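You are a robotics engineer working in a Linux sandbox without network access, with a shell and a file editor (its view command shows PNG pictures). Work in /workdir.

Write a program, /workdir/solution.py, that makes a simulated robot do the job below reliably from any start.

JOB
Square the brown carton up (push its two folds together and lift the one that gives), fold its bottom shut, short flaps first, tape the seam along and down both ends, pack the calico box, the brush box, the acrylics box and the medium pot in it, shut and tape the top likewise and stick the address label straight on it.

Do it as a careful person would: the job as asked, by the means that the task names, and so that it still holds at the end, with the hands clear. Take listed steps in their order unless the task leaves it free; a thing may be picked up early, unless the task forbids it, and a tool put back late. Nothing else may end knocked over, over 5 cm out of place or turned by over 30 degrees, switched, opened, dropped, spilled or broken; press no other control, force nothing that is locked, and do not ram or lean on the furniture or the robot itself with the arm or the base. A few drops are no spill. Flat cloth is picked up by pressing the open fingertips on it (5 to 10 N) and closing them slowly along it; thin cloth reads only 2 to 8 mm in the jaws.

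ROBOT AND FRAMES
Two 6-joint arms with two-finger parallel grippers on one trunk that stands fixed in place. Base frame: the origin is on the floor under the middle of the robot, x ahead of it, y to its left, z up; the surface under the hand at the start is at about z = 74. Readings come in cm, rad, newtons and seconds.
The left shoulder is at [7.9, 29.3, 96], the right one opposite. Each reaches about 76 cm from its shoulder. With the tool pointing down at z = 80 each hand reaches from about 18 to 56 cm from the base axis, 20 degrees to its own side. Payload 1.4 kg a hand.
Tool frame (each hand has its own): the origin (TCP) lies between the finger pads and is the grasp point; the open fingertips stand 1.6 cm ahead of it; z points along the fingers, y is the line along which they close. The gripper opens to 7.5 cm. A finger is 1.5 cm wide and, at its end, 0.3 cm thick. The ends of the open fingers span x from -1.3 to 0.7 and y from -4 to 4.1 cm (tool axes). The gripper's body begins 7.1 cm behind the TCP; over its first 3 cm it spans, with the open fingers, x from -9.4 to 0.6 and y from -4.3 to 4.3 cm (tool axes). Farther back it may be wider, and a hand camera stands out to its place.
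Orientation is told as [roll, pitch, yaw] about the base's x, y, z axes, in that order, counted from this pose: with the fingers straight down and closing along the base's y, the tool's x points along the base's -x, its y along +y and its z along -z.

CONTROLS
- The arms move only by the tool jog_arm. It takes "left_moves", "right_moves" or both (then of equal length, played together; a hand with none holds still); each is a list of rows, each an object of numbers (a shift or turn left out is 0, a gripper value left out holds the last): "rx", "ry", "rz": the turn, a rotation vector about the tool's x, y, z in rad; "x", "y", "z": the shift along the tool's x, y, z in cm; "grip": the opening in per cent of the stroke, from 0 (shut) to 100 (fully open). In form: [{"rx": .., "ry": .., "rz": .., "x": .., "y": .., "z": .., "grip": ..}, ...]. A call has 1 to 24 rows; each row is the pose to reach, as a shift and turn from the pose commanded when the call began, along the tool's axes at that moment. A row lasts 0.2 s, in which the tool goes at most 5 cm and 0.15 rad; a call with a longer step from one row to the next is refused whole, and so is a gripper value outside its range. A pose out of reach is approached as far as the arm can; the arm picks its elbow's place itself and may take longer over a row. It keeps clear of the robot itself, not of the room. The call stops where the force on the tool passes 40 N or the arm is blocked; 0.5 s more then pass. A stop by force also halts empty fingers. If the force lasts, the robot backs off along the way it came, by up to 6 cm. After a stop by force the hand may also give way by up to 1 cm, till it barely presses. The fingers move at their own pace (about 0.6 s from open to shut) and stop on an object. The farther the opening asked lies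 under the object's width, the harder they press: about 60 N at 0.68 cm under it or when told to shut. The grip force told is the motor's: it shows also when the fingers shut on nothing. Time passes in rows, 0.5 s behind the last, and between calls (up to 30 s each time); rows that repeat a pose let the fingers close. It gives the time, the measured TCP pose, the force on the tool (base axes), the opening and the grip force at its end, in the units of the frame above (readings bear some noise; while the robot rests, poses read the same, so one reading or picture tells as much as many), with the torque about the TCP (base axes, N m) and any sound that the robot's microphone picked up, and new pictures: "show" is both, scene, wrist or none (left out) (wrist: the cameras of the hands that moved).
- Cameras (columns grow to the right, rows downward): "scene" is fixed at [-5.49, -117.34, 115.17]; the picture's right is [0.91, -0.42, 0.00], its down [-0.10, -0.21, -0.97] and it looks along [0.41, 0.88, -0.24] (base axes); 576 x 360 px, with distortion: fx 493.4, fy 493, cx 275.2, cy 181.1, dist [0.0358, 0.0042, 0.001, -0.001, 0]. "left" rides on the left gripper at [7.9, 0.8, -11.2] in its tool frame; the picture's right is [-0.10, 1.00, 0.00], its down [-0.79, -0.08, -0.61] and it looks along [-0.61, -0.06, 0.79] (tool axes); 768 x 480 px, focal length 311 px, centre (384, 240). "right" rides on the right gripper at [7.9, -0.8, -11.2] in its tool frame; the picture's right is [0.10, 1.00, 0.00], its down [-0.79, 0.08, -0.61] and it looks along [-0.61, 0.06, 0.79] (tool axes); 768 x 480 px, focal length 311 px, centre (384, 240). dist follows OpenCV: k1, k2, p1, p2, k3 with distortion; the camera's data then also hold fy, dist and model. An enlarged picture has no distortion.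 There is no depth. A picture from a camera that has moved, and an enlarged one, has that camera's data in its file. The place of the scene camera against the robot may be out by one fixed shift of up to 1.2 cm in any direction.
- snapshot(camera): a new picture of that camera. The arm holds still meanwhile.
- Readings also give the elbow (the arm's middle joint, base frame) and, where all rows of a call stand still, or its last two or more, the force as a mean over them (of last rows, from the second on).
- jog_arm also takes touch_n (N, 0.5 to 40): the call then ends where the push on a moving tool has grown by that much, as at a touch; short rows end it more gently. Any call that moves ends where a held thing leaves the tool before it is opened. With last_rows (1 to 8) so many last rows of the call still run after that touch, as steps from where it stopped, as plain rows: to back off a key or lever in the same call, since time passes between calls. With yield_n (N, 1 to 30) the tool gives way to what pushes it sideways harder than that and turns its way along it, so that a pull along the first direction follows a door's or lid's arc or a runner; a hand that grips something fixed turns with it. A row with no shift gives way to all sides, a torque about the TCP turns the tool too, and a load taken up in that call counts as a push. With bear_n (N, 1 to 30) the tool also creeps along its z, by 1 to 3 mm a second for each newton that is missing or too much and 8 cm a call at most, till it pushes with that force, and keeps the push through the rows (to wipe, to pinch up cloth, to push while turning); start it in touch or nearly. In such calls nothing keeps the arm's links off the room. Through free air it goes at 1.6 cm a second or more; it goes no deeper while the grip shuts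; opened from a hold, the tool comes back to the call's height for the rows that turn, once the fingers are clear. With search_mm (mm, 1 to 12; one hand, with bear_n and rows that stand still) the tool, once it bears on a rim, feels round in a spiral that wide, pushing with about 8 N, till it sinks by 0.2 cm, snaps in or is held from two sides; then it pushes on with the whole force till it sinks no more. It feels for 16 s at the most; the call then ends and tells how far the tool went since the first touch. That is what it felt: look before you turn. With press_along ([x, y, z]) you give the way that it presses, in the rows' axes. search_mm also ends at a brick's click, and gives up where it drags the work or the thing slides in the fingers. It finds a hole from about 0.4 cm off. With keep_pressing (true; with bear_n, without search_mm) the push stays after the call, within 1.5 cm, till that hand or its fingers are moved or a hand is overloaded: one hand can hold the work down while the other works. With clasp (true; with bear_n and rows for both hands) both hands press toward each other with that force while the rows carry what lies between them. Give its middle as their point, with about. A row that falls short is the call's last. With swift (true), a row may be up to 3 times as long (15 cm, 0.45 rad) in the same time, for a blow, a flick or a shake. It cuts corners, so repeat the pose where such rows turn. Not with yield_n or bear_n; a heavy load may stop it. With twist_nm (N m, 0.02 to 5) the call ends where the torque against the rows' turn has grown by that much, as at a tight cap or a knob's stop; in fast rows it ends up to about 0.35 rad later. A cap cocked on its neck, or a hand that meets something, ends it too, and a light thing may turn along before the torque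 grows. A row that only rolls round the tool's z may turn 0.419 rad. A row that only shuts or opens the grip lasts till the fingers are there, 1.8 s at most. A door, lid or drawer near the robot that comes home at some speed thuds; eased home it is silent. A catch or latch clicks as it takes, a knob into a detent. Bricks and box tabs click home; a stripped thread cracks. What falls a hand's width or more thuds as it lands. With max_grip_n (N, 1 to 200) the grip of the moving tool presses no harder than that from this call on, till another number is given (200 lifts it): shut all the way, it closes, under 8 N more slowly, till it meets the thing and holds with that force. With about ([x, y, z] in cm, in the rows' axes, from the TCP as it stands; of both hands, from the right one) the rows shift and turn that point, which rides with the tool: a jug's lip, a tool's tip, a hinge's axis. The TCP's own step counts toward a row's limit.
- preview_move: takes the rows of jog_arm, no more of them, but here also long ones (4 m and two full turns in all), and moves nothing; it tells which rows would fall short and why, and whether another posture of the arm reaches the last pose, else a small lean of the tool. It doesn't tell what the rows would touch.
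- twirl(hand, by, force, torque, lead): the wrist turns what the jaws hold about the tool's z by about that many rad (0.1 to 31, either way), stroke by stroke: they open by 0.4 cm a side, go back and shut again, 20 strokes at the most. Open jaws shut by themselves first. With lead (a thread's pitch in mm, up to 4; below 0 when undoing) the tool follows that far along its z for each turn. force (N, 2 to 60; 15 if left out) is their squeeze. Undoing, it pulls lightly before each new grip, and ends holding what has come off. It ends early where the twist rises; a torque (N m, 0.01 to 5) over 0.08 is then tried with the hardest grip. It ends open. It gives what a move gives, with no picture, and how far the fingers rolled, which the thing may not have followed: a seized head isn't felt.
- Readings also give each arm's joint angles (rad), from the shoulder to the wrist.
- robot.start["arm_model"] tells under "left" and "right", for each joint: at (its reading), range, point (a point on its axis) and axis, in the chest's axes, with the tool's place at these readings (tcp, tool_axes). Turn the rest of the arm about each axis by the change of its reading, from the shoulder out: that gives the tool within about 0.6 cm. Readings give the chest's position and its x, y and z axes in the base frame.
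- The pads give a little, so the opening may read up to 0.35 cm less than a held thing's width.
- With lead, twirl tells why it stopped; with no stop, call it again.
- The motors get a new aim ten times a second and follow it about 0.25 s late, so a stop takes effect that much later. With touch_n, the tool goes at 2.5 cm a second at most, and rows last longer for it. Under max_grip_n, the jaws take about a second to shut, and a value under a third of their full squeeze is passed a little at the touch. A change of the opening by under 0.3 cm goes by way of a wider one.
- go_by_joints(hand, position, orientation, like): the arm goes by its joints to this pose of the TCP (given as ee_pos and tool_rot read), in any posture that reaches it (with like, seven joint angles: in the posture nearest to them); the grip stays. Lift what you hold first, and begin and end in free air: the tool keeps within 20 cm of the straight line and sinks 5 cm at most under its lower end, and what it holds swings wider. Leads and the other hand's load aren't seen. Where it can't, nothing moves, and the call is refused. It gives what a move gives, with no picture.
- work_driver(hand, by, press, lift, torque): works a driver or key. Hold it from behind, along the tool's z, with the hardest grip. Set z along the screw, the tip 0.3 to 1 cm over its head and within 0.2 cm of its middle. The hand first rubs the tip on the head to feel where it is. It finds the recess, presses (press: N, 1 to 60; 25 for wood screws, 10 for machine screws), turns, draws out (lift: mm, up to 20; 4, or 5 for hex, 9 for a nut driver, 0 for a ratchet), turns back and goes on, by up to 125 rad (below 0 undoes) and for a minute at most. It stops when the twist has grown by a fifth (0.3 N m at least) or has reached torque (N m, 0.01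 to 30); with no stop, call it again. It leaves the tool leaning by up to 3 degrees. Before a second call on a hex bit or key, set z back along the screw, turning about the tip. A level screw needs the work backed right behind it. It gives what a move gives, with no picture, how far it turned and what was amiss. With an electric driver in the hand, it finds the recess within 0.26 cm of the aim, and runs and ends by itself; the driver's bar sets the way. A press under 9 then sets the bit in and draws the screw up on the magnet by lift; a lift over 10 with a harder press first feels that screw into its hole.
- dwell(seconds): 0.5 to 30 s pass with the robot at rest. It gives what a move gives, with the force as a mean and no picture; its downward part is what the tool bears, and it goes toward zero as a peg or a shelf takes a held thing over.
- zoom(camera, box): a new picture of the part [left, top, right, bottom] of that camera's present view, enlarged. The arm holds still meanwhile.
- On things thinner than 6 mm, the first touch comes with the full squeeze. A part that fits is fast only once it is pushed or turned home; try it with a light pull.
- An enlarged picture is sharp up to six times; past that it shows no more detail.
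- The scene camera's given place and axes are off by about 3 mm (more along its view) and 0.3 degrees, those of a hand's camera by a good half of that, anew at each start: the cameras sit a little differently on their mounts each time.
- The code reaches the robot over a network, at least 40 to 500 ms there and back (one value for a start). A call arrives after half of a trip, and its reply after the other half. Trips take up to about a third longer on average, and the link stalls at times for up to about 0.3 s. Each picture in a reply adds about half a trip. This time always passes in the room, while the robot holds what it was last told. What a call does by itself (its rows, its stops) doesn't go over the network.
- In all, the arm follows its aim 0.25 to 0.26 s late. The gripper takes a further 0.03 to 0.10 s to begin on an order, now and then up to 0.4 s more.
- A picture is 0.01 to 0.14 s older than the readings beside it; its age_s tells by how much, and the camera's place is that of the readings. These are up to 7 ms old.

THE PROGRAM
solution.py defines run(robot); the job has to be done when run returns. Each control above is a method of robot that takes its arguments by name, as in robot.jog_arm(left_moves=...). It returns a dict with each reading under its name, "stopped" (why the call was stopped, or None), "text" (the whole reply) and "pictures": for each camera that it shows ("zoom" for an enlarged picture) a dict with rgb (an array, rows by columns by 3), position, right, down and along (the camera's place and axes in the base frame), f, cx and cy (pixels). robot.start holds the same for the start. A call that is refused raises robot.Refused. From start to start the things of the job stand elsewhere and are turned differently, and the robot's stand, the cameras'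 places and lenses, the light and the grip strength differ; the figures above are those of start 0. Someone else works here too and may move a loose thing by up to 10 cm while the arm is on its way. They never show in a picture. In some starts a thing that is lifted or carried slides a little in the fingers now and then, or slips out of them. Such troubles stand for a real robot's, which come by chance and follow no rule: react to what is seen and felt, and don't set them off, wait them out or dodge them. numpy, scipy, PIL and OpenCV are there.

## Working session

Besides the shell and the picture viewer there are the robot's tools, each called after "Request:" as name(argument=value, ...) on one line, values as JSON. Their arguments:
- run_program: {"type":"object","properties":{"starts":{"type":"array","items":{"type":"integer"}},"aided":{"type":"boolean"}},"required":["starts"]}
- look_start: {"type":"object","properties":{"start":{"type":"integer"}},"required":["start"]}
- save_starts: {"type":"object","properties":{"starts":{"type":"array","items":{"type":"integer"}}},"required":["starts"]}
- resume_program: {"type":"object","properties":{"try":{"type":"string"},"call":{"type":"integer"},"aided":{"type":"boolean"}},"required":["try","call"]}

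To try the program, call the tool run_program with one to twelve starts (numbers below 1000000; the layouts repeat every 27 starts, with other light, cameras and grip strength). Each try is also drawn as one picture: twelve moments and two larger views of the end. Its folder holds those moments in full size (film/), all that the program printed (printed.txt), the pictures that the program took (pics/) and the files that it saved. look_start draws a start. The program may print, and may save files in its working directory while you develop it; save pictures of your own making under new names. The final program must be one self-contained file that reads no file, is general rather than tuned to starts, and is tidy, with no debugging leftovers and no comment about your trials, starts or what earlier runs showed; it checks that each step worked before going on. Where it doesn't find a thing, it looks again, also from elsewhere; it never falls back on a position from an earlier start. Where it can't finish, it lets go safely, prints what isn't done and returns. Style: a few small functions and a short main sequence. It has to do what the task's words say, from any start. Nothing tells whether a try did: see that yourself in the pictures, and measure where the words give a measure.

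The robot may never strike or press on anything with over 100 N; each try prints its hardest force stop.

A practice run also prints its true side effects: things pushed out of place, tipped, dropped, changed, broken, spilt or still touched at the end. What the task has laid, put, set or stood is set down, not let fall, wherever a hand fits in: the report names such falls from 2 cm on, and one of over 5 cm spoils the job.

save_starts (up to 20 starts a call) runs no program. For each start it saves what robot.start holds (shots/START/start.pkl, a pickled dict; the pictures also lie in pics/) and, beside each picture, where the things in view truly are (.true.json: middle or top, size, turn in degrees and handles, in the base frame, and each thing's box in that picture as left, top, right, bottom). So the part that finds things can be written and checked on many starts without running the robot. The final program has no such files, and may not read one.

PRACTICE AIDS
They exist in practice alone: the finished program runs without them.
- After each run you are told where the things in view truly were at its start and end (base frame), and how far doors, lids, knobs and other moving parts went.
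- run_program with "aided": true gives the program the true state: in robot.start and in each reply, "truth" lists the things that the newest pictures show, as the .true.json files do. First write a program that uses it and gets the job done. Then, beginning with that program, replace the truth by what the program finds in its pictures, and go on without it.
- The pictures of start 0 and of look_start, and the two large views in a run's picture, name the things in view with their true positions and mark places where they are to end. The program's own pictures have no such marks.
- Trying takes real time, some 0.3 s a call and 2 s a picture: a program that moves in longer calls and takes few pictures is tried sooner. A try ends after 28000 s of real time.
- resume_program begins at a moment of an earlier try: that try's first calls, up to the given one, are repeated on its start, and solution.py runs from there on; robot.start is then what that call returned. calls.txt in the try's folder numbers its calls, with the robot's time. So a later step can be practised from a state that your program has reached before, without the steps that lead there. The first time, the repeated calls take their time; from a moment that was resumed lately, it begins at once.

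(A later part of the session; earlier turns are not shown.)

Request:
run_program(starts=[178,179,180,182,183,184,185,186,187,188,195,198])

```text
start 178: the program ran to its end; ended at 1165 s after 497 calls; force stops 0; side effects: none; picture: runs/123_start178/film.png
truly, at the start (base frame, cm): brown carton middle [47.9, -12.1, 74.2], turned -74.0 degrees; calico box middle [39.8, 4.5, 75.8], turned 20.0 degrees; brown carton inside top [43.8, -13.2, 81.8], turned -74.0 degrees; brush box middle [38.9, 25.7, 75.0], turned -47.0 degrees; acrylics box middle [34.2, 15.8, 75.7], turned 18.0 degrees; medium pot middle [27.4, 26.7, 75.9], turned 160.0 degrees; address label middle [53.3, 22.9, 81.5], turned -71.0 degrees; brown carton left bottom flap middle [39.0, -11.0, 74.8], turned to 0.0 degrees (shut 90.0, open 0.0); brown carton front bottom flap middle [39.6, -14.4, 74.2], turned to 0.0 degrees (shut 90.0, open 0.0); brown carton left wall middle [46.9, -8.7, 74.8], turned to 2.0 degrees (shut 90.0, open 0.0); brown carton back bottom flap middle [43.7, -28.8, 75.1], turned to 0.0 degrees (shut 90.0, open 0.0); brown carton right bottom flap middle [45.1, -32.1, 74.4], turned to -0.0 degrees (shut 90.0, open 0.0); brown carton back wall middle [52.0, -26.5, 75.1], turned to 178.0 degrees (shut 90.0, open 0.0); label feeder middle [56.9, 24.1, 77.7], turned -71.0 degrees; brown carton left top flap middle [54.8, -6.4, 74.8], turned to 0.0 degrees (shut 90.0, open 0.0); brown carton right wall middle [53.0, -29.9, 74.4], turned to 2.0 degrees (shut 90.0, open 0.0)
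truly, at the end (base frame, cm): brown carton middle [53.3, -11.4, 79.0], turned -39.0 degrees; address label middle [49.2, -12.8, 84.0], turned -127.0 degrees; used round brush middle [20.6, 57.3, 84.1], turned -45.0 degrees; used flat brush middle [21.6, 57.6, 84.6], turned -45.0 degrees; brown carton back top flap middle [45.6, -20.1, 83.8], turned to 89.9 degrees (shut 90.0, open 0.0); brown carton back wall middle [43.3, -23.1, 79.0], turned to 88.0 degrees (shut 90.0, open 0.0); brown brush pot middle [19.8, 59.4, 80.2], turned -45.0 degrees; brown carton left top flap middle [42.4, -12.7, 83.4], turned to 89.7 degrees (shut 90.0, open 0.0); brown carton right top flap middle [54.1, -21.7, 83.4], turned to 89.7 degrees (shut 90.0, open 0.0); brown carton left wall middle [39.5, -10.2, 79.0], turned to 92.0 degrees (shut 90.0, open 0.0); brown carton front top flap middle [50.9, -14.4, 83.8], turned to 89.9 degrees (shut 90.0, open 0.0); brown carton back bottom flap middle [45.6, -20.1, 74.2], turned to 90.0 degrees (shut 90.0, open 0.0); brown carton right wall middle [57.0, -24.2, 79.0], turned to 92.0 degrees (shut 90.0, open 0.0)
truly, parts that move: brown carton left bottom flap turns from 90 (shut) to 0 (open) degrees: 0 at the start, 0 to 113.8 on the way, 89.7 at the end; brown carton front bottom flap turns from 90 (shut) to 0 (open) degrees: 0 at the start, 0 to 90.3 on the way, 90 at the end; brown carton left wall turns from 90 (shut) to 0 (open) degrees: 2 at the start, 2 to 135 on the way, 92 at the end; brown carton back bottom flap turns from 90 (shut) to 0 (open) degrees: 0 at the start, -2.1 to 90.3 on the way, 90 at the end; brown carton right bottom flap turns from 90 (shut) to 0 (open) degrees: -0 at the start, -0 to 114.2 on the way, 89.7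 at the end; brown carton back wall turns from 90 (shut) to 0 (open) degrees: 178 at the start, 45 to 178 on the way, 88 at the end; brown carton left top flap turns from 90 (shut) to 0 (open) degrees: 0 at the start, 0 to 109.2 on the way, 89.7 at the end; brown carton right wall turns from 90 (shut) to 0 (open) degrees: 2 at the start, 2 to 135 on the way, 92 at the end
The carton is packed, taped and labelled.

start 179: the program ran to its end; ended at 1543 s after 566 calls; force stops 1, the hardest at 40 N; side effects: none; picture: runs/123_start179/film.png
truly, at the start (base frame, cm): brown carton middle [54.6, -19.2, 74.2], turned -100.0 degrees; calico box middle [44.2, -0.8, 75.8], turned 20.0 degrees; brown carton inside top [50.4, -18.5, 81.8], turned -100.0 degrees; brush box middle [47.8, 18.0, 75.0], turned -136.0 degrees; acrylics box middle [33.1, 17.6, 75.7], turned 159.0 degrees; medium pot middle [43.1, 28.3, 75.9], turned -4.0 degrees; address label middle [55.4, 9.8, 81.5], turned -60.0 degrees; used round brush middle [24.1, 53.8, 84.1], turned -45.0 degrees; used flat brush middle [25.1, 54.1, 84.6], turned -45.0 degrees; used filbert brush middle [25.2, 55.3, 83.6], turned -45.0 degrees; brown brush pot middle [23.3, 55.9, 80.2], turned -45.0 degrees; brown carton left bottom flap middle [47.1, -14.3, 74.8], turned to 0.0 degrees (shut 90.0, open 0.0); brown carton front bottom flap middle [46.1, -17.7, 74.2], turned to 0.0 degrees (shut 90.0, open 0.0); brown carton back bottom flap middle [43.4, -32.5, 75.1], turned to 0.0 degrees (shut 90.0, open 0.0); brown carton left wall middle [55.2, -15.8, 74.8], turned to 2.0 degrees (shut 90.0, open 0.0); brown carton right bottom flap middle [43.1, -36.0, 74.4], turned to -0.0 degrees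 (shut 90.0, open 0.0)
truly, at the end (base frame, cm): brown carton middle [54.4, -10.7, 79.0], turned -37.0 degrees; address label middle [51.0, -12.0, 84.0], turned -126.0 degrees; used round brush middle [24.1, 53.8, 84.1], turned -45.0 degrees; used flat brush middle [25.1, 54.1, 84.6], turned -45.0 degrees; used filbert brush middle [25.2, 55.3, 83.6], turned -45.0 degrees; brown carton back top flap middle [47.2, -19.7, 83.8], turned to 89.8 degrees (shut 90.0, open 0.0); brown carton back wall middle [44.9, -22.8, 79.0], turned to 88.6 degrees (shut 90.0, open 0.0); brown brush pot middle [23.3, 55.9, 80.2], turned -45.0 degrees; brown carton right top flap middle [55.6, -21.1, 83.4], turned to 89.7 degrees (shut 90.0, open 0.0); brown carton front top flap middle [52.1, -13.8, 83.8], turned to 90.0 degrees (shut 90.0, open 0.0); brown carton back bottom flap middle [47.2, -19.7, 74.2], turned to 90.0 degrees (shut 90.0, open 0.0); brown carton left wall middle [40.7, -10.1, 79.0], turned to 91.4 degrees (shut 90.0, open 0.0); brown carton right wall middle [58.6, -23.5, 79.0], turned to 91.4 degrees (shut 90.0, open 0.0)
truly, parts that move: brown carton left bottom flap turns from 90 (shut) to 0 (open) degrees: 0 at the start, 0 to 112.1 on the way, 89.7 at the end; brown carton front bottom flap turns from 90 (shut) to 0 (open) degrees: 0 at the start, -0.8 to 90.3 on the way, 90 at the end; brown carton back bottom flap turns from 90 (shut) to 0 (open) degrees: 0 at the start, -1.3 to 90.2 on the way, 90 at the end; brown carton left wall turns from 90 (shut) to 0 (open) degrees: 2 at the start, 2 to 135 on the way, 91.4 at the end; brown carton right bottom flap turns from 90 (shut) to 0 (open) degrees: -0 at the start, -0 to 115.4 on the way, 89.7 at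 the end; brown carton back wall turns from 90 (shut) to 0 (open) degrees: 178 at the start, 45 to 178 on the way, 88.6 at the end; brown carton left top flap turns from 90 (shut) to 0 (open) degrees: 0 at the start, -1.5 to 100.2 on the way, 89.7 at the end; brown carton front top flap turns from 90 (shut) to 0 (open) degrees: 0 at the start, -0.7 to 90 on the way, 90 at the end
Mishap: the tape gun is no longer where it was.
Mishap: the medium pot is no longer where it was.
Mishap: the fingers do not shut on the label.
The carton is packed, taped and labelled.

start 180: the program ran to its end; ended at 1310 s after 504 calls; force stops 0; side effects: none; picture: runs/123_start180/film.png
truly, at the start (base frame, cm): brown carton middle [51.6, -11.8, 74.2], turned -82.0 degrees; calico box middle [40.8, 7.6, 75.8], turned 15.0 degrees; brown carton inside top [47.4, -12.4, 81.8], turned -82.0 degrees; brush box middle [40.0, 13.4, 75.0], turned 18.0 degrees; acrylics box middle [36.2, 29.7, 75.7], turned 10.0 degrees; medium pot middle [50.9, 29.8, 75.9], turned -145.0 degrees; address label middle [59.9, 23.5, 81.5], turned -57.0 degrees; used flat brush middle [25.1, 61.2, 84.6], turned -45.0 degrees; used round brush middle [24.1, 60.8, 84.1], turned -45.0 degrees; used filbert brush middle [25.2, 62.4, 83.6], turned -45.0 degrees; brown brush pot middle [23.3, 62.9, 80.2], turned -45.0 degrees; brown carton left bottom flap middle [42.9, -9.5, 74.8], turned to 0.0 degrees (shut 90.0, open 0.0); brown carton front bottom flap middle [43.0, -13.0, 74.2], turned to 0.0 degrees (shut 90.0, open 0.0); brown carton back bottom flap middle [45.1, -27.9, 75.1], turned to 0.0 degrees (shut 90.0, open 0.0); brown carton left wall middle [51.1, -8.3, 74.8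], turned to 2.0 degrees (shut 90.0, open 0.0); brown carton right bottom flap middle [46.0, -31.3, 74.4], turned to -0.0 degrees (shut 90.0, open 0.0)
truly, at the end (base frame, cm): address label middle [49.9, -12.1, 84.0], turned -127.0 degrees; used round brush middle [24.1, 60.8, 84.1], turned -45.0 degrees; brown carton back top flap middle [45.8, -19.8, 83.8], turned to 89.9 degrees (shut 90.0, open 0.0); used flat brush middle [25.1, 61.2, 84.6], turned -45.0 degrees; brown carton back wall middle [43.4, -22.7, 79.0], turned to 87.6 degrees (shut 90.0, open 0.0); used filbert brush middle [25.2, 62.4, 83.6], turned -45.0 degrees; brown carton right top flap middle [54.4, -21.5, 83.4], turned to 89.9 degrees (shut 90.0, open 0.0); brown brush pot middle [23.3, 62.9, 80.2], turned -45.0 degrees; brown carton front top flap middle [51.2, -14.2, 83.8], turned to 90.2 degrees (shut 90.0, open 0.0); brown carton back bottom flap middle [45.8, -19.8, 74.2], turned to 90.0 degrees (shut 90.0, open 0.0); brown carton right wall middle [57.2, -24.0, 79.0], turned to 92.4 degrees (shut 90.0, open 0.0)
truly, parts that move: brown carton left bottom flap turns from 90 (shut) to 0 (open) degrees: 0 at the start, 0 to 113.7 on the way, 89.7 at the end; brown carton front bottom flap turns from 90 (shut) to 0 (open) degrees: 0 at the start, -1.5 to 90.3 on the way, 90 at the end; brown carton back bottom flap turns from 90 (shut) to 0 (open) degrees: 0 at the start, -1.8 to 90.3 on the way, 90 at the end; brown carton left wall turns from 90 (shut) to 0 (open) degrees: 2 at the start, 2 to 135 on the way, 92.4 at the end; brown carton right bottom flap turns from 90 (shut) to 0 (open) degrees: -0 at the start, -0.1 to 112.8 on the way, 89.7 at the end; brown carton back wall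 turns from 90 (shut) to 0 (open) degrees: 178 at the start, 45 to 178 on the way, 87.6 at the end; brown carton left top flap turns from 90 (shut) to 0 (open) degrees: 0 at the start, 0 to 111.1 on the way, 89.9 at the end; brown carton front top flap turns from 90 (shut) to 0 (open) degrees: 0 at the start, -0.8 to 90.2 on the way, 90.2 at the end
The carton is packed, taped and labelled.

start 182: the program ran to its end; ended at 1541 s after 650 calls; force stops 0; side effects: none; picture: runs/123_start182/film.png
truly, at the start (base frame, cm): calico box middle [43.7, -6.7, 75.8], turned 16.0 degrees; brown carton inside top [47.4, -23.8, 81.8], turned -74.0 degrees; brush box middle [41.8, 0.1, 75.0], turned 16.0 degrees; acrylics box middle [35.9, 6.2, 75.7], turned 16.0 degrees; medium pot middle [43.7, 17.7, 75.9], turned -92.0 degrees; address label middle [59.6, 4.1, 81.5], turned -74.0 degrees; used flat brush middle [25.1, 47.0, 84.6], turned -45.0 degrees; used round brush middle [24.1, 46.7, 84.1], turned -45.0 degrees; used filbert brush middle [25.2, 48.2, 83.6], turned -45.0 degrees; brown brush pot middle [23.3, 48.8, 80.2], turned -45.0 degrees; brown carton left bottom flap middle [42.5, -21.6, 74.8], turned to 0.0 degrees (shut 90.0, open 0.0); brown carton front bottom flap middle [43.1, -25.0, 74.2], turned to 0.0 degrees (shut 90.0, open 0.0); brown carton left wall middle [50.4, -19.3, 74.8], turned to 2.0 degrees (shut 90.0, open 0.0); brown carton back bottom flap middle [47.2, -39.5, 75.1], turned to 0.0 degrees (shut 90.0, open 0.0); brown carton left top flap middle [58.4, -17.0, 74.8], turned to 0.0 degrees (shut 90.0, open 0.0); brown carton right bottom flap middle [48.6, -42.7, 74.4], turned to -0.0 degrees (shut 90.0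, open 0.0)
truly, at the end (base frame, cm): brown carton middle [53.6, -10.8, 79.0], turned -40.0 degrees; address label middle [50.1, -12.5, 84.0], turned -129.0 degrees; brown carton back top flap middle [46.1, -19.6, 83.8], turned to 89.9 degrees (shut 90.0, open 0.0); brown carton back wall middle [43.7, -22.5, 79.0], turned to 89.9 degrees (shut 90.0, open 0.0); brown carton left top flap middle [43.0, -11.9, 83.4], turned to 89.7 degrees (shut 90.0, open 0.0); brown carton right top flap middle [54.3, -21.4, 83.4], turned to 89.7 degrees (shut 90.0, open 0.0); brown carton back bottom flap middle [46.1, -19.6, 74.2], turned to 90.0 degrees (shut 90.0, open 0.0); brown carton front top flap middle [51.2, -13.7, 83.8], turned to 90.1 degrees (shut 90.0, open 0.0); brown carton left wall middle [40.1, -9.5, 79.0], turned to 90.1 degrees (shut 90.0, open 0.0); brown carton right wall middle [57.2, -23.9, 79.0], turned to 90.1 degrees (shut 90.0, open 0.0)
truly, parts that move: brown carton left bottom flap turns from 90 (shut) to 0 (open) degrees: 0 at the start, 0 to 112.8 on the way, 89.7 at the end; brown carton front bottom flap turns from 90 (shut) to 0 (open) degrees: 0 at the start, 0 to 90.3 on the way, 90 at the end; brown carton left wall turns from 90 (shut) to 0 (open) degrees: 2 at the start, 2 to 135 on the way, 90.1 at the end; brown carton back bottom flap turns from 90 (shut) to 0 (open) degrees: 0 at the start, 0 to 90.3 on the way, 90 at the end; brown carton left top flap turns from 90 (shut) to 0 (open) degrees: 0 at the start, 0 to 109.8 on the way, 89.7 at the end; brown carton right bottom flap turns from 90 (shut) to 0 (open) degrees: -0 at the start, -0 to 114 on the way, 89.7 at the end; brown carton front top flap turns from 90 (shut)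 to 0 (open) degrees: 0 at the start, -0.5 to 90.1 on the way, 90.1 at the end; brown carton back wall turns from 90 (shut) to 0 (open) degrees: 178 at the start, 45 to 178 on the way, 89.9 at the end
Mishap: the brush box does not go in.
Mishap: the brush box does not go in.
Mishap: the medium pot is out of reach.
Mishap: the medium pot is out of reach.
The carton is packed, taped and labelled.

start 183: the program ran to its end; ended at 893 s after 349 calls; force stops 1, the hardest at 40 N; side effects: none; picture: runs/123_start183/film.png
truly, at the start (base frame, cm): calico box middle [48.5, -4.5, 75.8], turned 14.0 degrees; brown carton inside top [51.6, -24.9, 81.8], turned -101.0 degrees; brush box middle [38.9, -0.8, 75.0], turned 51.0 degrees; acrylics box middle [40.0, 19.8, 75.7], turned 151.0 degrees; medium pot middle [49.1, 13.1, 75.9], turned 107.0 degrees; address label middle [58.5, 6.9, 81.5], turned -76.0 degrees; brown carton left bottom flap middle [48.3, -20.6, 74.8], turned to 0.0 degrees (shut 90.0, open 0.0); brown carton front bottom flap middle [47.2, -24.0, 74.2], turned to 0.0 degrees (shut 90.0, open 0.0); brown carton back bottom flap middle [44.3, -38.7, 75.1], turned to 0.0 degrees (shut 90.0, open 0.0); brown carton left wall middle [56.4, -22.2, 74.8], turned to 2.0 degrees (shut 90.0, open 0.0); brown carton right bottom flap middle [44.0, -42.2, 74.4], turned to -0.0 degrees (shut 90.0, open 0.0); brown carton back wall middle [52.8, -40.4, 75.1], turned to 178.0 degrees (shut 90.0, open 0.0); label feeder middle [62.1, 7.8, 77.7], turned -76.0 degrees; brown carton right wall middle [52.1, -43.9, 74.4], turned to 2.0 degrees (shut 90.0, open 0.0); brown carton left top flap middle [64.5, -23.8, 74.8], turned to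 0.0 degrees (shut 90.0, open 0.0); brown carton front top flap middle [64.2, -27.3, 74.2], turned to 0.0 degrees (shut 90.0, open 0.0)
truly, at the end (base frame, cm): brown carton middle [49.5, -17.5, 86.4], turned 2.0 degrees; calico box middle [28.6, 14.3, 75.8], turned 89.0 degrees; brown carton inside top [49.2, -9.9, 90.6], turned 2.0 degrees; brush box middle [49.5, 23.3, 75.0], turned -23.0 degrees; acrylics box middle [40.0, 19.8, 75.7], turned 151.0 degrees; address label middle [58.5, 6.9, 81.5], turned -76.0 degrees; used round brush middle [24.1, 46.7, 84.1], turned -45.0 degrees; used flat brush middle [25.1, 47.0, 84.6], turned -45.0 degrees; brown brush pot middle [23.3, 48.8, 80.2], turned -45.0 degrees; brown carton front bottom flap middle [49.5, -17.5, 95.0], turned to 0.0 degrees (shut 90.0, open 0.0); brown carton left bottom flap middle [40.2, -10.4, 94.6], turned to 1.5 degrees (shut 90.0, open 0.0); brown carton left wall middle [40.2, -10.4, 86.4], turned to 73.7 degrees (shut 90.0, open 0.0); brown carton front top flap middle [49.5, -17.6, 77.8], turned to -0.7 degrees (shut 90.0, open 0.0); brown carton left top flap middle [40.2, -10.4, 78.2], turned to 0.0 degrees (shut 90.0, open 0.0)
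truly, parts that move: brown carton left bottom flap turns from 90 (shut) to 0 (open) degrees: 0 at the start, -5.4 to 1.5 on the way, 1.5 at the end; brown carton front bottom flap turns from 90 (shut) to 0 (open) degrees: 0 at the start, -9.1 to 0.4 on the way, 0 at the end; brown carton back bottom flap turns from 90 (shut) to 0 (open) degrees: 0 at the start, -9 to 2.2 on the way, -1.2 at the end; brown carton left wall turns from 90 (shut) to 0 (open) degrees: 2 at the start, 2 to 135 on the way, 73.7 at the end; brown carton right bottom flap turns from 90 (shut) to 0 (open) degrees: -0 at the start, -1.5 to 6.5 on the way, 1.3 at the end; brown carton back wall turns from 90 (shut) to 0 (open) degrees: 178 at the start, 45 to 178 on the way, 106.3 at the end; brown carton right wall turns from 90 (shut) to 0 (open) degrees: 2 at the start, 2 to 135 on the way, 73.7 at the end; brown carton left top flap turns from 90 (shut) to 0 (open) degrees: 0 at the start, 0 to 0 on the way, 0 at the end
Mishap: a short flap does not fold.
Mishap: a short flap does not fold.
Mishap: a short flap does not fold.
Mishap: a short flap does not fold.
Mishap: a short flap does not fold.
Mishap: a short flap does not fold.
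Not done: fold and tape its bottom, turn it over, pack the goods, fold and tape its top, stick the label on.

start 184: the program ran to its end; ended at 1486 s after 583 calls; force stops 0; side effects: none; picture: runs/123_start184/film.png
truly, at the start (base frame, cm): brown carton middle [47.9, -12.1, 74.2], turned -74.0 degrees; calico box middle [40.2, 3.9, 75.8], turned 16.0 degrees; brown carton inside top [43.8, -13.2, 81.8], turned -74.0 degrees; brush box middle [38.2, 10.7, 75.0], turned 16.0 degrees; acrylics box middle [27.9, 18.3, 75.7], turned -150.0 degrees; medium pot middle [46.8, 27.6, 75.9], turned 43.0 degrees; address label middle [56.1, 14.7, 81.5], turned -74.0 degrees; brown carton left bottom flap middle [39.0, -11.0, 74.8], turned to 0.0 degrees (shut 90.0, open 0.0); brown carton front bottom flap middle [39.6, -14.4, 74.2], turned to 0.0 degrees (shut 90.0, open 0.0); brown carton left wall middle [46.9, -8.7, 74.8], turned to 2.0 degrees (shut 90.0, open 0.0); brown carton back bottom flap middle [43.7, -28.8, 75.1], turned to 0.0 degrees (shut 90.0, open 0.0); brown carton right bottom flap middle [45.1, -32.1, 74.4], turned to -0.0 degrees (shut 90.0, open 0.0); brown carton left top flap middle [54.8, -6.4, 74.8], turned to 0.0 degrees (shut 90.0, open 0.0); brown carton back wall middle [52.0, -26.5, 75.1], turned to 178.0 degrees (shut 90.0, open 0.0); brown carton front top flap middle [56.2, -9.7, 74.2], turned to 0.0 degrees (shut 90.0, open 0.0); label feeder middle [59.8, 15.8, 77.7], turned -74.0 degrees
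truly, at the end (base frame, cm): brown carton middle [50.8, -9.8, 79.0], turned -31.0 degrees; address label middle [48.2, -11.8, 84.0], turned -118.0 degrees; brown carton back top flap middle [44.9, -19.7, 83.8], turned to 90.0 degrees (shut 90.0, open 0.0); brown carton back wall middle [42.9, -23.0, 79.0], turned to 90.1 degrees (shut 90.0, open 0.0); brown carton left top flap middle [40.5, -12.6, 83.4], turned to 89.9 degrees (shut 90.0, open 0.0); brown carton right top flap middle [53.2, -20.2, 83.4], turned to 89.9 degrees (shut 90.0, open 0.0); brown carton front top flap middle [48.8, -13.1, 83.8], turned to 90.2 degrees (shut 90.0, open 0.0); brown carton left wall middle [37.3, -10.7, 79.0], turned to 89.9 degrees (shut 90.0, open 0.0); brown carton right wall middle [56.4, -22.2, 79.0], turned to 89.9 degrees (shut 90.0, open 0.0); red tape gun middle [60.7, -47.7, 76.9], turned 29.0 degrees
truly, parts that move: brown carton left bottom flap turns from 90 (shut) to 0 (open) degrees: 0 at the start, 0 to 113.5 on the way, 89.7 at the end; brown carton front bottom flap turns from 90 (shut) to 0 (open) degrees: 0 at the start, 0 to 90.3 on the way, 90 at the end; brown carton left wall turns from 90 (shut) to 0 (open) degrees: 2 at the start, 2 to 135 on the way, 89.9 at the end; brown carton back bottom flap turns from 90 (shut) to 0 (open) degrees: 0 at the start, 0 to 90.3 on the way, 90 at the end; brown carton right bottom flap turns from 90 (shut) to 0 (open) degrees: -0 at the start, -0 to 110.3 on the way, 89.7 at the end; brown carton left top flap turns from 90 (shut) to 0 (open) degrees: 0 at the start, 0 to 110.6 on the way, 89.9 at the end; brown carton back wall turns from 90 (shut) to 0 (open) degrees: 178 at the start, 45 to 178 on the way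, 90.1 at the end; brown carton front top flap turns from 90 (shut) to 0 (open) degrees: 0 at the start, -2.1 to 90.3 on the way, 90.2 at the end
Mishap: the medium pot is not in the fingers.
Mishap: the flaps are not held shut.
Mishap: the carton does not stand as it should.
The carton is packed, taped and labelled.

start 185: the program ran to its end; ended at 1291 s after 519 calls; force stops 0; side effects: none; picture: runs/123_start185/film.png
truly, at the start (base frame, cm): brown carton middle [44.7, -17.0, 74.2], turned -91.0 degrees; calico box middle [35.4, 1.9, 75.8], turned 21.0 degrees; brown carton inside top [40.4, -16.9, 81.8], turned -91.0 degrees; brush box middle [34.4, 5.6, 75.0], turned 20.0 degrees; acrylics box middle [27.8, 24.9, 75.7], turned -142.0 degrees; medium pot middle [41.0, 21.2, 75.9], turned 159.0 degrees; address label middle [52.0, 16.1, 81.5], turned -72.0 degrees; brown carton left bottom flap middle [36.4, -13.4, 74.8], turned to 0.0 degrees (shut 90.0, open 0.0); brown carton front bottom flap middle [36.0, -16.9, 74.2], turned to 0.0 degrees (shut 90.0, open 0.0); label feeder middle [55.6, 17.2, 77.7], turned -72.0 degrees; brown carton left wall middle [44.7, -13.4, 74.8], turned to 2.0 degrees (shut 90.0, open 0.0); brown carton back bottom flap middle [35.9, -31.9, 75.1], turned to 0.0 degrees (shut 90.0, open 0.0); brown carton right bottom flap middle [36.2, -35.4, 74.4], turned to -0.0 degrees (shut 90.0, open 0.0); brown carton back wall middle [44.5, -31.9, 75.1], turned to 178.0 degrees (shut 90.0, open 0.0); brown carton left top flap middle [52.9, -13.5, 74.8], turned to 0.0 degrees (shut 90.0, open 0.0); brown carton front top flap middle [53.3, -17.1, 74.2], turned to 0.0 degrees (shut 90.0, open 0.0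)
truly, at the end (base frame, cm): brown carton middle [52.8, -11.0, 79.0], turned -39.0 degrees; address label middle [49.3, -11.6, 84.0], turned -127.0 degrees; used round brush middle [17.0, 53.8, 84.1], turned -45.0 degrees; used flat brush middle [18.0, 54.1, 84.6], turned -45.0 degrees; used filbert brush middle [18.1, 55.3, 83.6], turned -45.0 degrees; brown carton back top flap middle [45.2, -19.7, 83.8], turned to 89.9 degrees (shut 90.0, open 0.0); brown carton back wall middle [42.8, -22.7, 79.0], turned to 88.7 degrees (shut 90.0, open 0.0); brown brush pot middle [16.2, 55.9, 80.2], turned -45.0 degrees; brown carton left top flap middle [42.0, -12.2, 83.4], turned to 89.9 degrees (shut 90.0, open 0.0); brown carton right top flap middle [53.6, -21.4, 83.4], turned to 89.9 degrees (shut 90.0, open 0.0); brown carton front top flap middle [50.4, -13.9, 83.8], turned to 90.2 degrees (shut 90.0, open 0.0); brown carton back bottom flap middle [45.2, -19.7, 74.2], turned to 90.0 degrees (shut 90.0, open 0.0); brown carton left wall middle [39.1, -9.8, 79.0], turned to 91.3 degrees (shut 90.0, open 0.0); brown carton right wall middle [56.5, -23.9, 79.0], turned to 91.3 degrees (shut 90.0, open 0.0)
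truly, parts that move: brown carton left bottom flap turns from 90 (shut) to 0 (open) degrees: 0 at the start, 0 to 110.1 on the way, 89.7 at the end; brown carton front bottom flap turns from 90 (shut) to 0 (open) degrees: 0 at the start, -0.6 to 90.3 on the way, 90 at the end; brown carton left wall turns from 90 (shut) to 0 (open) degrees: 2 at the start, 2 to 135 on the way, 91.3 at the end; brown carton back bottom flap turns from 90 (shut) to 0 (open) degrees: 0 at the start, -1.3 to 90.3 on the way, 90 at the end; brown carton right bottom flap turns from 90 (shut) to 0 (open) degrees: -0 at the start, -0 to 114.7 on the way, 89.7 at the end; brown carton back wall turns from 90 (shut) to 0 (open) degrees: 178 at the start, 45 to 178 on the way, 88.7 at the end; brown carton left top flap turns from 90 (shut) to 0 (open) degrees: 0 at the start, 0 to 108.8 on the way, 89.9 at the end; brown carton front top flap turns from 90 (shut) to 0 (open) degrees: 0 at the start, -0.4 to 90.2 on the way, 90.2 at the end
Mishap: the acrylics box is not in the fingers.
Mishap: the medium pot is no longer where it was.
The carton is packed, taped and labelled.

start 186: the program ran to its end; ended at 1510 s after 564 calls; force stops 0; side effects: none; picture: runs/123_start186/film.png
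truly, at the start (base frame, cm): calico box middle [40.3, -0.6, 75.8], turned 12.0 degrees; brown carton inside top [49.6, -16.6, 81.8], turned -85.0 degrees; brush box middle [39.9, 4.5, 75.0], turned 8.0 degrees; acrylics box middle [43.7, 22.1, 75.7], turned 93.0 degrees; medium pot middle [28.4, 12.0, 75.9], turned -133.0 degrees; address label middle [54.6, 11.4, 81.5], turned -97.0 degrees; brown carton front bottom flap middle [45.2, -16.9, 74.2], turned to 0.0 degrees (shut 90.0, open 0.0); brown carton left bottom flap middle [45.3, -13.4, 74.8], turned to 0.0 degrees (shut 90.0, open 0.0); brown carton back bottom flap middle [46.4, -31.8, 75.1], turned to 0.0 degrees (shut 90.0, open 0.0); brown carton right bottom flap middle [47.1, -35.3, 74.4], turned to -0.0 degrees (shut 90.0, open 0.0); brown carton left wall middle [53.5, -12.7, 74.8], turned to 2.0 degrees (shut 90.0, open 0.0); brown carton back wall middle [55.0, -31.1, 75.1], turned to 178.0 degrees (shut 90.0, open 0.0); label feeder middle [58.4, 10.9, 77.7], turned -97.0 degrees; brown carton right wall middle [55.3, -34.7, 74.4], turned to 2.0 degrees (shut 90.0, open 0.0); brown carton left top flap middle [61.7, -12.0, 74.8], turned to 0.0 degrees (shut 90.0, open 0.0); brown carton front top flap middle [62.4, -15.5, 74.2], turned to 0.0 degrees (shut 90.0, open 0.0)
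truly, at the end (base frame, cm): brown carton middle [52.6, -11.2, 79.0], turned -42.0 degrees; address label middle [48.9, -12.4, 84.1], turned -131.0 degrees; used round brush middle [20.6, 50.2, 84.1], turned -45.0 degrees; used flat brush middle [21.6, 50.6, 84.6], turned -45.0 degrees; used filbert brush middle [21.7, 51.8, 83.6], turned -45.0 degrees; brown brush pot middle [19.8, 52.3, 80.2], turned -45.0 degrees; brown carton back top flap middle [44.7, -19.6, 83.8], turned to 89.9 degrees (shut 90.0, open 0.0); brown carton back wall middle [42.1, -22.5, 79.0], turned to 89.6 degrees (shut 90.0, open 0.0); brown carton left top flap middle [41.9, -11.9, 83.4], turned to 89.9 degrees (shut 90.0, open 0.0); brown carton right top flap middle [52.8, -21.8, 83.4], turned to 89.9 degrees (shut 90.0, open 0.0); brown carton front top flap middle [50.0, -14.0, 83.8], turned to 90.3 degrees (shut 90.0, open 0.0); brown carton back bottom flap middle [44.7, -19.6, 74.2], turned to 90.0 degrees (shut 90.0, open 0.0); brown carton right wall middle [55.6, -24.4, 79.0], turned to 90.4 degrees (shut 90.0, open 0.0); brown carton left wall middle [39.1, -9.3, 79.0], turned to 90.4 degrees (shut 90.0, open 0.0)
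truly, parts that move: brown carton front bottom flap turns from 90 (shut) to 0 (open) degrees: 0 at the start, 0 to 90.3 on the way, 90 at the end; brown carton left bottom flap turns from 90 (shut) to 0 (open) degrees: 0 at the start, 0 to 108 on the way, 89.7 at the end; brown carton back bottom flap turns from 90 (shut) to 0 (open) degrees: 0 at the start, 0 to 90.3 on the way, 90 at the end; brown carton right bottom flap turns from 90 (shut) to 0 (open) degrees: -0 at the start, -0 to 117.1 on the way, 89.7 at the end; brown carton left wall turns from 90 (shut) to 0 (open) degrees: 2 at the start, 2 to 135 on the way, 90.4 at the end; brown carton back wall turns from 90 (shut) to 0 (open) degrees: 178 at the start, 45 to 178 on the way, 89.6 at the end; brown carton right wall turns from 90 (shut) to 0 (open) degrees: 2 at the start, 2 to 135 on the way, 90.4 at the end; brown carton left top flap turns from 90 (shut) to 0 (open) degrees: 0 at the start, 0 to 108.9 on the way, 89.9 at the end
Mishap: the fingers do not shut on the label.
The carton is packed, taped and labelled.

start 187: the program ran to its end; ended at 1456 s after 576 calls; force stops 0; side effects: none; picture: runs/123_start187/film.png
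truly, at the start (base frame, cm): brown carton middle [48.7, -12.6, 74.2], turned -87.0 degrees; calico box middle [36.6, 0.4, 75.8], turned 16.0 degrees; brown carton inside top [44.5, -12.9, 81.8], turned -87.0 degrees; brush box middle [36.8, 6.3, 75.0], turned 11.0 degrees; acrylics box middle [27.7, 18.4, 75.7], turned -111.0 degrees; medium pot middle [46.3, 25.9, 75.9], turned 19.0 degrees; address label middle [53.1, 14.5, 81.5], turned -98.0 degrees; brown carton front bottom flap middle [40.0, -13.1, 74.2], turned to 0.0 degrees (shut 90.0, open 0.0); brown carton left bottom flap middle [40.2, -9.6, 74.8], turned to 0.0 degrees (shut 90.0, open 0.0); brown carton back bottom flap middle [40.9, -28.1, 75.1], turned to 0.0 degrees (shut 90.0, open 0.0); brown carton left wall middle [48.5, -9.1, 74.8], turned to 2.0 degrees (shut 90.0, open 0.0); brown carton right bottom flap middle [41.5, -31.6, 74.4], turned to -0.0 degrees (shut 90.0, open 0.0); brown carton back wall middle [49.5, -27.6, 75.1], turned to 178.0 degrees (shut 90.0, open 0.0); brown carton right wall middle [49.8, -31.1, 74.4], turned to 2.0 degrees (shut 90.0, open 0.0); brown carton left top flap middle [56.7, -8.6, 74.8], turned to 0.0 degrees (shut 90.0, open 0.0); brown carton front top flap middle [57.3, -12.1, 74.2], turned to 0.0 degrees (shut 90.0, open 0.0)
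truly, at the end (base frame, cm): brown carton middle [32.1, -5.4, 79.0], turned -21.0 degrees; brown carton inside top [29.3, -12.5, 74.8], turned -21.0 degrees; brush box middle [49.1, -4.0, 75.0], turned -52.0 degrees; address label middle [29.5, -7.8, 84.1], turned -108.0 degrees; used round brush middle [17.0, 53.8, 84.1], turned -45.0 degrees; used flat brush middle [18.0, 54.1, 84.6], turned -45.0 degrees; brown carton back top flap middle [27.8, -16.1, 83.9], turned to 89.4 degrees (shut 90.0, open 0.0); used filbert brush middle [18.2, 55.3, 83.6], turned -45.0 degrees; brown carton back wall middle [26.4, -19.7, 79.0], turned to 90.0 degrees (shut 90.0, open 0.0); brown carton right top flap middle [36.1, -15.2, 83.4], turned to 89.7 degrees (shut 90.0, open 0.0); brown brush pot middle [16.3, 55.9, 80.2], turned -45.0 degrees; brown carton right wall middle [39.7, -16.7, 79.0], turned to 90.0 degrees (shut 90.0, open 0.0); brown carton left top flap middle [22.4, -9.8, 83.4], turned to 89.6 degrees (shut 90.0, open 0.0); brown carton front top flap middle [30.7, -8.9, 83.9], turned to 89.1 degrees (shut 90.0, open 0.0); brown carton back bottom flap middle [27.8, -16.1, 74.2], turned to 89.9 degrees (shut 90.0, open 0.0); brown carton left wall middle [18.9, -8.5, 79.0], turned to 90.0 degrees (shut 90.0, open 0.0)
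truly, parts that move: brown carton front bottom flap turns from 90 (shut) to 0 (open) degrees: 0 at the start, 0 to 90.3 on the way, 89.9 at the end; brown carton left bottom flap turns from 90 (shut) to 0 (open) degrees: 0 at the start, 0 to 111.9 on the way, 89.7 at the end; brown carton back bottom flap turns from 90 (shut) to 0 (open) degrees: 0 at the start, 0 to 90.3 on the way, 89.9 at the end; brown carton left wall turns from 90 (shut) to 0 (open) degrees: 2 at the start, 2 to 135 on the way, 90 at the end; brown carton right bottom flap turns from 90 (shut) to 0 (open) degrees: -0 at the start, -0 to 116.3 on the way, 89.7 at the end; brown carton back wall turns from 90 (shut) to 0 (open) degrees: 178 at the start, 45 to 178 on the way, 90 at the end; brown carton right wall turns from 90 (shut) to 0 (open) degrees: 2 at the start, 2 to 135 on the way, 90 at the end; brown carton left top flap turns from 90 (shut) to 0 (open) degrees: 0 at the start, 0 to 108.4 on the way, 89.6 at the end
Mishap: the long flap is not between the fingers.
Mishap: the carton is not to be found.
Mishap: the carton is not to be found.
Mishap: the tape gun is not in the fingers.
The carton is packed, taped and labelled.

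start 188: the program ran to its end; ended at 1345 s after 548 calls; force stops 0; side effects: none; picture: runs/123_start188/film.png
truly, at the start (base frame, cm): brown carton middle [48.0, -17.3, 74.2], turned -54.0 degrees; calico box middle [38.7, -0.8, 75.8], turned 17.0 degrees; brown carton inside top [44.6, -19.8, 81.8], turned -54.0 degrees; brush box middle [38.7, 5.1, 75.0], turned 21.0 degrees; acrylics box middle [33.1, 14.8, 75.7], turned -136.0 degrees; medium pot middle [46.2, 24.3, 75.9], turned 169.0 degrees; address label middle [55.4, 9.8, 81.5], turned -59.0 degrees; used flat brush middle [21.6, 50.6, 84.6], turned -45.0 degrees; used round brush middle [20.6, 50.2, 84.1], turned -45.0 degrees; used filbert brush middle [21.7, 51.8, 83.6], turned -45.0 degrees; brown brush pot middle [19.8, 52.3, 80.2], turned -45.0 degrees; brown carton left bottom flap middle [39.2, -19.3, 74.8], turned to 0.0 degrees (shut 90.0, open 0.0); brown carton front bottom flap middle [41.0, -22.4, 74.2], turned to 0.0 degrees (shut 90.0, open 0.0); brown carton left wall middle [45.9, -14.5, 74.8], turned to 2.0 degrees (shut 90.0, open 0.0); brown carton back bottom flap middle [49.7, -34.5, 75.1], turned to 0.0 degrees (shut 90.0, open 0.0); brown carton left top flap middle [52.6, -9.7, 74.8], turned to 0.0 degrees (shut 90.0, open 0.0)
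truly, at the end (base frame, cm): brown carton middle [52.7, -10.9, 79.0], turned -40.0 degrees; address label middle [49.5, -12.0, 84.0], turned -130.0 degrees; used round brush middle [20.6, 50.2, 84.1], turned -45.0 degrees; used flat brush middle [21.6, 50.6, 84.6], turned -45.0 degrees; used filbert brush middle [21.7, 51.8, 83.6], turned -45.0 degrees; brown carton back top flap middle [45.3, -19.7, 83.8], turned to 89.7 degrees (shut 90.0, open 0.0); brown brush pot middle [19.8, 52.3, 80.2], turned -45.0 degrees; brown carton back wall middle [42.8, -22.7, 79.0], turned to 89.9 degrees (shut 90.0, open 0.0); brown carton left top flap middle [42.1, -12.1, 83.4], turned to 89.7 degrees (shut 90.0, open 0.0); brown carton right top flap middle [53.4, -21.4, 83.4], turned to 89.7 degrees (shut 90.0, open 0.0); brown carton front top flap middle [50.2, -13.8, 83.8], turned to 89.9 degrees (shut 90.0, open 0.0); brown carton back bottom flap middle [45.3, -19.7, 74.2], turned to 90.0 degrees (shut 90.0, open 0.0); brown carton left wall middle [39.1, -9.6, 79.0], turned to 90.1 degrees (shut 90.0, open 0.0); brown carton right wall middle [56.4, -23.9, 79.0], turned to 90.1 degrees (shut 90.0, open 0.0)
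truly, parts that move: brown carton left bottom flap turns from 90 (shut) to 0 (open) degrees: 0 at the start, 0 to 111.6 on the way, 89.7 at the end; brown carton front bottom flap turns from 90 (shut) to 0 (open) degrees: 0 at the start, 0 to 90.3 on the way, 90 at the end; brown carton left wall turns from 90 (shut) to 0 (open) degrees: 2 at the start, 2 to 135 on the way, 90.1 at the end; brown carton back bottom flap turns from 90 (shut) to 0 (open) degrees: 0 at the start, 0 to 90.3 on the way, 90 at the end; brown carton left top flap turns from 90 (shut) to 0 (open) degrees: 0 at the start, 0 to 109.6 on the way, 89.7 at the end; brown carton front top flap turns from 90 (shut) to 0 (open) degrees: 0 at the start, -0.8 to 89.9 on the way, 89.9 at the end; brown carton back wall turns from 90 (shut) to 0 (open) degrees: 178 at the start, 45 to 178 on the way, 89.9 at the end; brown carton back top flap turns from 90 (shut) to 0 (open) degrees: 0 at the start, -2.6 to 90.3 on the way, 89.7 at the end
The carton is packed, taped and labelled.

start 195: the program ran to its end; ended at 1483 s after 622 calls; force stops 1, the hardest at 40 N; side effects: none; picture: runs/123_start195/film.png
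truly, at the start (base frame, cm): brown carton middle [54.5, -20.2, 74.2], turned -84.0 degrees; calico box middle [46.1, -2.7, 75.8], turned 11.0 degrees; brown carton inside top [50.3, -20.7, 81.8], turned -84.0 degrees; brush box middle [45.2, 1.6, 75.0], turned 8.0 degrees; acrylics box middle [37.4, 19.0, 75.7], turned 53.0 degrees; medium pot middle [41.9, 12.9, 75.9], turned -42.0 degrees; address label middle [58.1, 16.0, 81.5], turned -54.0 degrees; used round brush middle [27.6, 50.2, 84.1], turned -45.0 degrees; used flat brush middle [28.6, 50.6, 84.6], turned -45.0 degrees; used filbert brush middle [28.8, 51.8, 83.6], turned -45.0 degrees; brown brush pot middle [26.9, 52.3, 80.2], turned -45.0 degrees; brown carton left bottom flap middle [45.9, -17.7, 74.8], turned to 0.0 degrees (shut 90.0, open 0.0); brown carton front bottom flap middle [45.9, -21.2, 74.2], turned to 0.0 degrees (shut 90.0, open 0.0); brown carton left wall middle [54.1, -16.7, 74.8], turned to 2.0 degrees (shut 90.0, open 0.0); brown carton back bottom flap middle [47.6, -36.1, 75.1], turned to 0.0 degrees (shut 90.0, open 0.0); brown carton right bottom flap middle [48.4, -39.5, 74.4], turned to -0.0 degrees (shut 90.0, open 0.0)
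truly, at the end (base frame, cm): brown carton middle [52.7, -9.7, 79.0], turned -42.0 degrees; calico box middle [44.6, -17.4, 76.5], turned 137.0 degrees; brush box middle [47.1, -14.8, 75.7], turned -42.0 degrees; acrylics box middle [50.6, -12.2, 77.3], turned -42.0 degrees; medium pot middle [37.6, 12.5, 75.9], turned -40.0 degrees; address label middle [58.2, 16.0, 81.5], turned -54.0 degrees; used round brush middle [27.6, 50.2, 84.1], turned -45.0 degrees; used flat brush middle [28.6, 50.6, 84.6], turned -45.0 degrees; brown carton back top flap middle [42.6, -21.3, 87.6], turned to 0.6 degrees (shut 90.0, open 0.0); brown brush pot middle [26.9, 52.3, 80.2], turned -45.0 degrees; brown carton back wall middle [42.6, -21.3, 79.0], turned to 91.0 degrees (shut 90.0, open 0.0); brown carton right top flap middle [56.0, -23.0, 87.2], turned to 0.0 degrees (shut 90.0, open 0.0); brown carton left top flap middle [39.2, -8.0, 87.2], turned to -1.4 degrees (shut 90.0, open 0.0); brown carton back bottom flap middle [45.1, -18.5, 74.2], turned to 89.9 degrees (shut 90.0, open 0.0); brown carton right wall middle [55.9, -23.0, 79.0], turned to 89.0 degrees (shut 90.0, open 0.0); brown carton left wall middle [39.3, -8.1, 79.0], turned to 89.0 degrees (shut 90.0, open 0.0)
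truly, parts that move: brown carton left bottom flap turns from 90 (shut) to 0 (open) degrees: 0 at the start, 0 to 111.3 on the way, 89.7 at the end; brown carton front bottom flap turns from 90 (shut) to 0 (open) degrees: 0 at the start, -0.1 to 90.3 on the way, 89.9 at the end; brown carton left wall turns from 90 (shut) to 0 (open) degrees: 2 at the start, 2 to 135 on the way, 89 at the end; brown carton back bottom flap turns from 90 (shut) to 0 (open) degrees: 0 at the start, -1 to 90.3 on the way, 89.9 at the end; brown carton right bottom flap turns from 90 (shut) to 0 (open) degrees: -0 at the start, -0 to 111.2 on the way, 89.7 at the end; brown carton left top flap turns from 90 (shut) to 0 (open) degrees: 0 at the start, -1.8 to 1.4 on the way, -1.4 at the end; brown carton front top flap turns from 90 (shut) to 0 (open) degrees: 0 at the start, -1.5 to 5.3 on the way, 0.9 at the end; brown carton back wall turns from 90 (shut) to 0 (open) degrees: 178 at the start, 45 to 178 on the way, 91 at the end
Mishap: the right flap springs open again.
Mishap: the medium pot does not go in.
Mishap: the medium pot does not go in.
Mishap: the medium pot does not go in.
Mishap: the medium pot does not go in.
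Mishap: the medium pot does not go in.
Mishap: the medium pot does not go in.
Not done: pack the goods, fold and tape its top, stick the label on.

start 198: the program ran to its end; ended at 1729 s after 619 calls; force stops 0; side effects: none; picture: runs/123_start198/film.png
truly, at the start (base frame, cm): brown carton middle [53.7, -18.7, 74.2], turned -81.0 degrees; calico box middle [45.6, 1.4, 75.8], turned 11.0 degrees; brown carton inside top [49.6, -19.4, 81.8], turned -81.0 degrees; brush box middle [38.0, 6.0, 75.0], turned 41.0 degrees; acrylics box middle [32.2, 22.7, 75.7], turned 101.0 degrees; medium pot middle [51.5, 18.0, 75.9], turned 67.0 degrees; address label middle [59.9, 12.6, 81.5], turned -102.0 degrees; used flat brush middle [25.1, 54.1, 84.6], turned -45.0 degrees; used round brush middle [24.1, 53.8, 84.1], turned -45.0 degrees; used filbert brush middle [25.2, 55.3, 83.6], turned -45.0 degrees; brown brush pot middle [23.3, 55.9, 80.2], turned -45.0 degrees; brown carton left bottom flap middle [45.0, -16.5, 74.8], turned to 0.0 degrees (shut 90.0, open 0.0); brown carton front bottom flap middle [45.2, -20.1, 74.2], turned to 0.0 degrees (shut 90.0, open 0.0); brown carton left wall middle [53.2, -15.2, 74.8], turned to 2.0 degrees (shut 90.0, open 0.0); brown carton back bottom flap middle [47.6, -34.9, 75.1], turned to 0.0 degrees (shut 90.0, open 0.0); brown carton right bottom flap middle [48.6, -38.3, 74.4], turned to -0.0 degrees (shut 90.0, open 0.0)
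truly, at the end (base frame, cm): brown carton middle [55.4, -9.2, 79.0], turned -42.0 degrees; address label middle [52.2, -9.7, 84.0], turned -131.0 degrees; used round brush middle [24.1, 53.8, 84.1], turned -45.0 degrees; used flat brush middle [25.1, 54.1, 84.6], turned -45.0 degrees; brown brush pot middle [23.3, 55.9, 80.2], turned -45.0 degrees; brown carton back top flap middle [48.0, -18.0, 83.8], turned to 89.8 degrees (shut 90.0, open 0.0); brown carton back wall middle [45.4, -20.9, 79.0], turned to 91.4 degrees (shut 90.0, open 0.0); brown carton left top flap middle [45.0, -10.0, 83.4], turned to 89.8 degrees (shut 90.0, open 0.0); brown carton right top flap middle [55.8, -20.0, 83.4], turned to 89.9 degrees (shut 90.0, open 0.0); brown carton back bottom flap middle [48.0, -18.0, 74.2], turned to 90.0 degrees (shut 90.0, open 0.0); brown carton front top flap middle [52.8, -12.0, 83.8], turned to 90.2 degrees (shut 90.0, open 0.0); brown carton left wall middle [42.0, -7.6, 79.0], turned to 88.6 degrees (shut 90.0, open 0.0)
truly, parts that move: brown carton left bottom flap turns from 90 (shut) to 0 (open) degrees: 0 at the start, 0 to 112.3 on the way, 89.7 at the end; brown carton front bottom flap turns from 90 (shut) to 0 (open) degrees: 0 at the start, 0 to 90.3 on the way, 90 at the end; brown carton left wall turns from 90 (shut) to 0 (open) degrees: 2 at the start, 2 to 135 on the way, 88.6 at the end; brown carton back bottom flap turns from 90 (shut) to 0 (open) degrees: 0 at the start, 0 to 90.3 on the way, 90 at the end; brown carton right bottom flap turns from 90 (shut) to 0 (open) degrees: -0 at the start, -0 to 116.7 on the way, 89.7 at the end; brown carton left top flap turns from 90 (shut) to 0 (open) degrees: 0 at the start, 0 to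 109.9 on the way, 89.8 at the end; brown carton front top flap turns from 90 (shut) to 0 (open) degrees: 0 at the start, 0 to 90.2 on the way, 90.2 at the end; brown carton back wall turns from 90 (shut) to 0 (open) degrees: 178 at the start, 45 to 178 on the way, 91.4 at the end
Mishap: out of reach, approached as far as the arm can: row 1 (row 1: the arm would meet the other arm; short by 3.0 cm and 0.087 rad).
Mishap: the tape does not cover the seam and both ends.
The carton is packed, taped and labelled.
```

```bash
cd /workdir; for s in 187 195 182; do echo $s; ls runs/123_start$s/pics | grep png | sed 's/_right.png/r/;s/_left.png/l/' | tr '\n' ' '; echo; done; sed -n '330,334p' runs/123_start187/calls.txt | cut -c1-300
```

```text
187
000l 000r 000_scene.png 002l 003r 006l 007r 010l 011r 013l 014r 017l 018r 020l 021r 024l 025r 028l 032l 036l 048l 050r 059r 070r 086r 099r 101r 105r 119r 121r 141r 151r 165l 168l 176r 178r 181r 183r 190r 237r 240r 244l 253r 263r 265l 276r 278l 281l 283l 285l 287l 289l 291l 295l 305r 307r 311r 316l 325l 327r 331r 337l 352r 354l 357r 359r 361l 367r 369l 371r 373r 376l 381r 383l 385r 388r 390l 392l 403r 405l 409r 412r 418l 420l 428l 430l 433l 442l 444r 448r 455l 464r 466r 468r 485r 495r 507l 509l 516r 518r 520r 522r 529r 569r 571l 574r 576r 579l 581r 583l 606r 608r 615r 617r 631r 
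195
000l 000r 000_scene.png 002l 003r 006l 007r 010l 011r 013l 014r 017l 018r 020l 022r 024l 025r 029r 032l 036l 048l 050l 053l 057l 068l 070r 080r 091r 102r 117r 129r 131r 136r 139r 154r 156r 175r 186r 194r 196l 206r 208r 211r 221r 234l 237l 245r 247r 249r 251r 258r 304r 308r 311l 320r 323l 333r 335l 337l 340l 342l 344l 346l 348l 352l 362l 366r 370r 378l 387l 389r 391l 393l 401l 403r 407r 413l 421l 423l 426l 434l 437r 440r 446l 463r 465l 468r 472r 478l 493r 495l 497l 499l 501r 503r 508l 523r 525l 527l 529l 532r 536r 542l 556r 558l 560l 562l 566r 570r 576l 590r 592l 595l 597l 599r 603r 608l 622r 624l 627l 629l 632r 636r 641l 655r 658r 672r 678r 
182
000l 000r 000_scene.png 002l 003r 006l 007r 010l 011r 013l 014r 017l 018r 021l 022r 024l 025r 028r 032l 037l 048l 050r 053l 056l 067l 069r 079r 091r 107r 119r 121r 126r 130r 144r 147r 166r 176r 190l 192l 200r 203r 205r 207r 215r 257r 261r 264l 274r 276l 287r 289l 291l 293l 295l 297l 299l 302r 306r 313l 321l 323l 327l 335r 337r 340r 348l 361r 363l 366l 368l 370r 372r 374r 377r 384l 398r 400l 402l 404l 407r 409r 411r 415r 422l 430l 432r 437r 442l 459r 462l 464l 468l 476l 481r 483l 486l 488l 491l 494l 504l 509r 511l 514l 516l 518r 522r 529l 537r 539r 541r 559r 569r 581l 583l 589r 591r 594r 596r 602r 650r 653r 656l 658r 661l 683r 685r 687r 701r 707r 
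330 860.0 s jog_arm
331 865.0 s jog_arm
332 866.6 s jog_arm
333 870.7 s jog_arm
334 870.7 s snapshot
```

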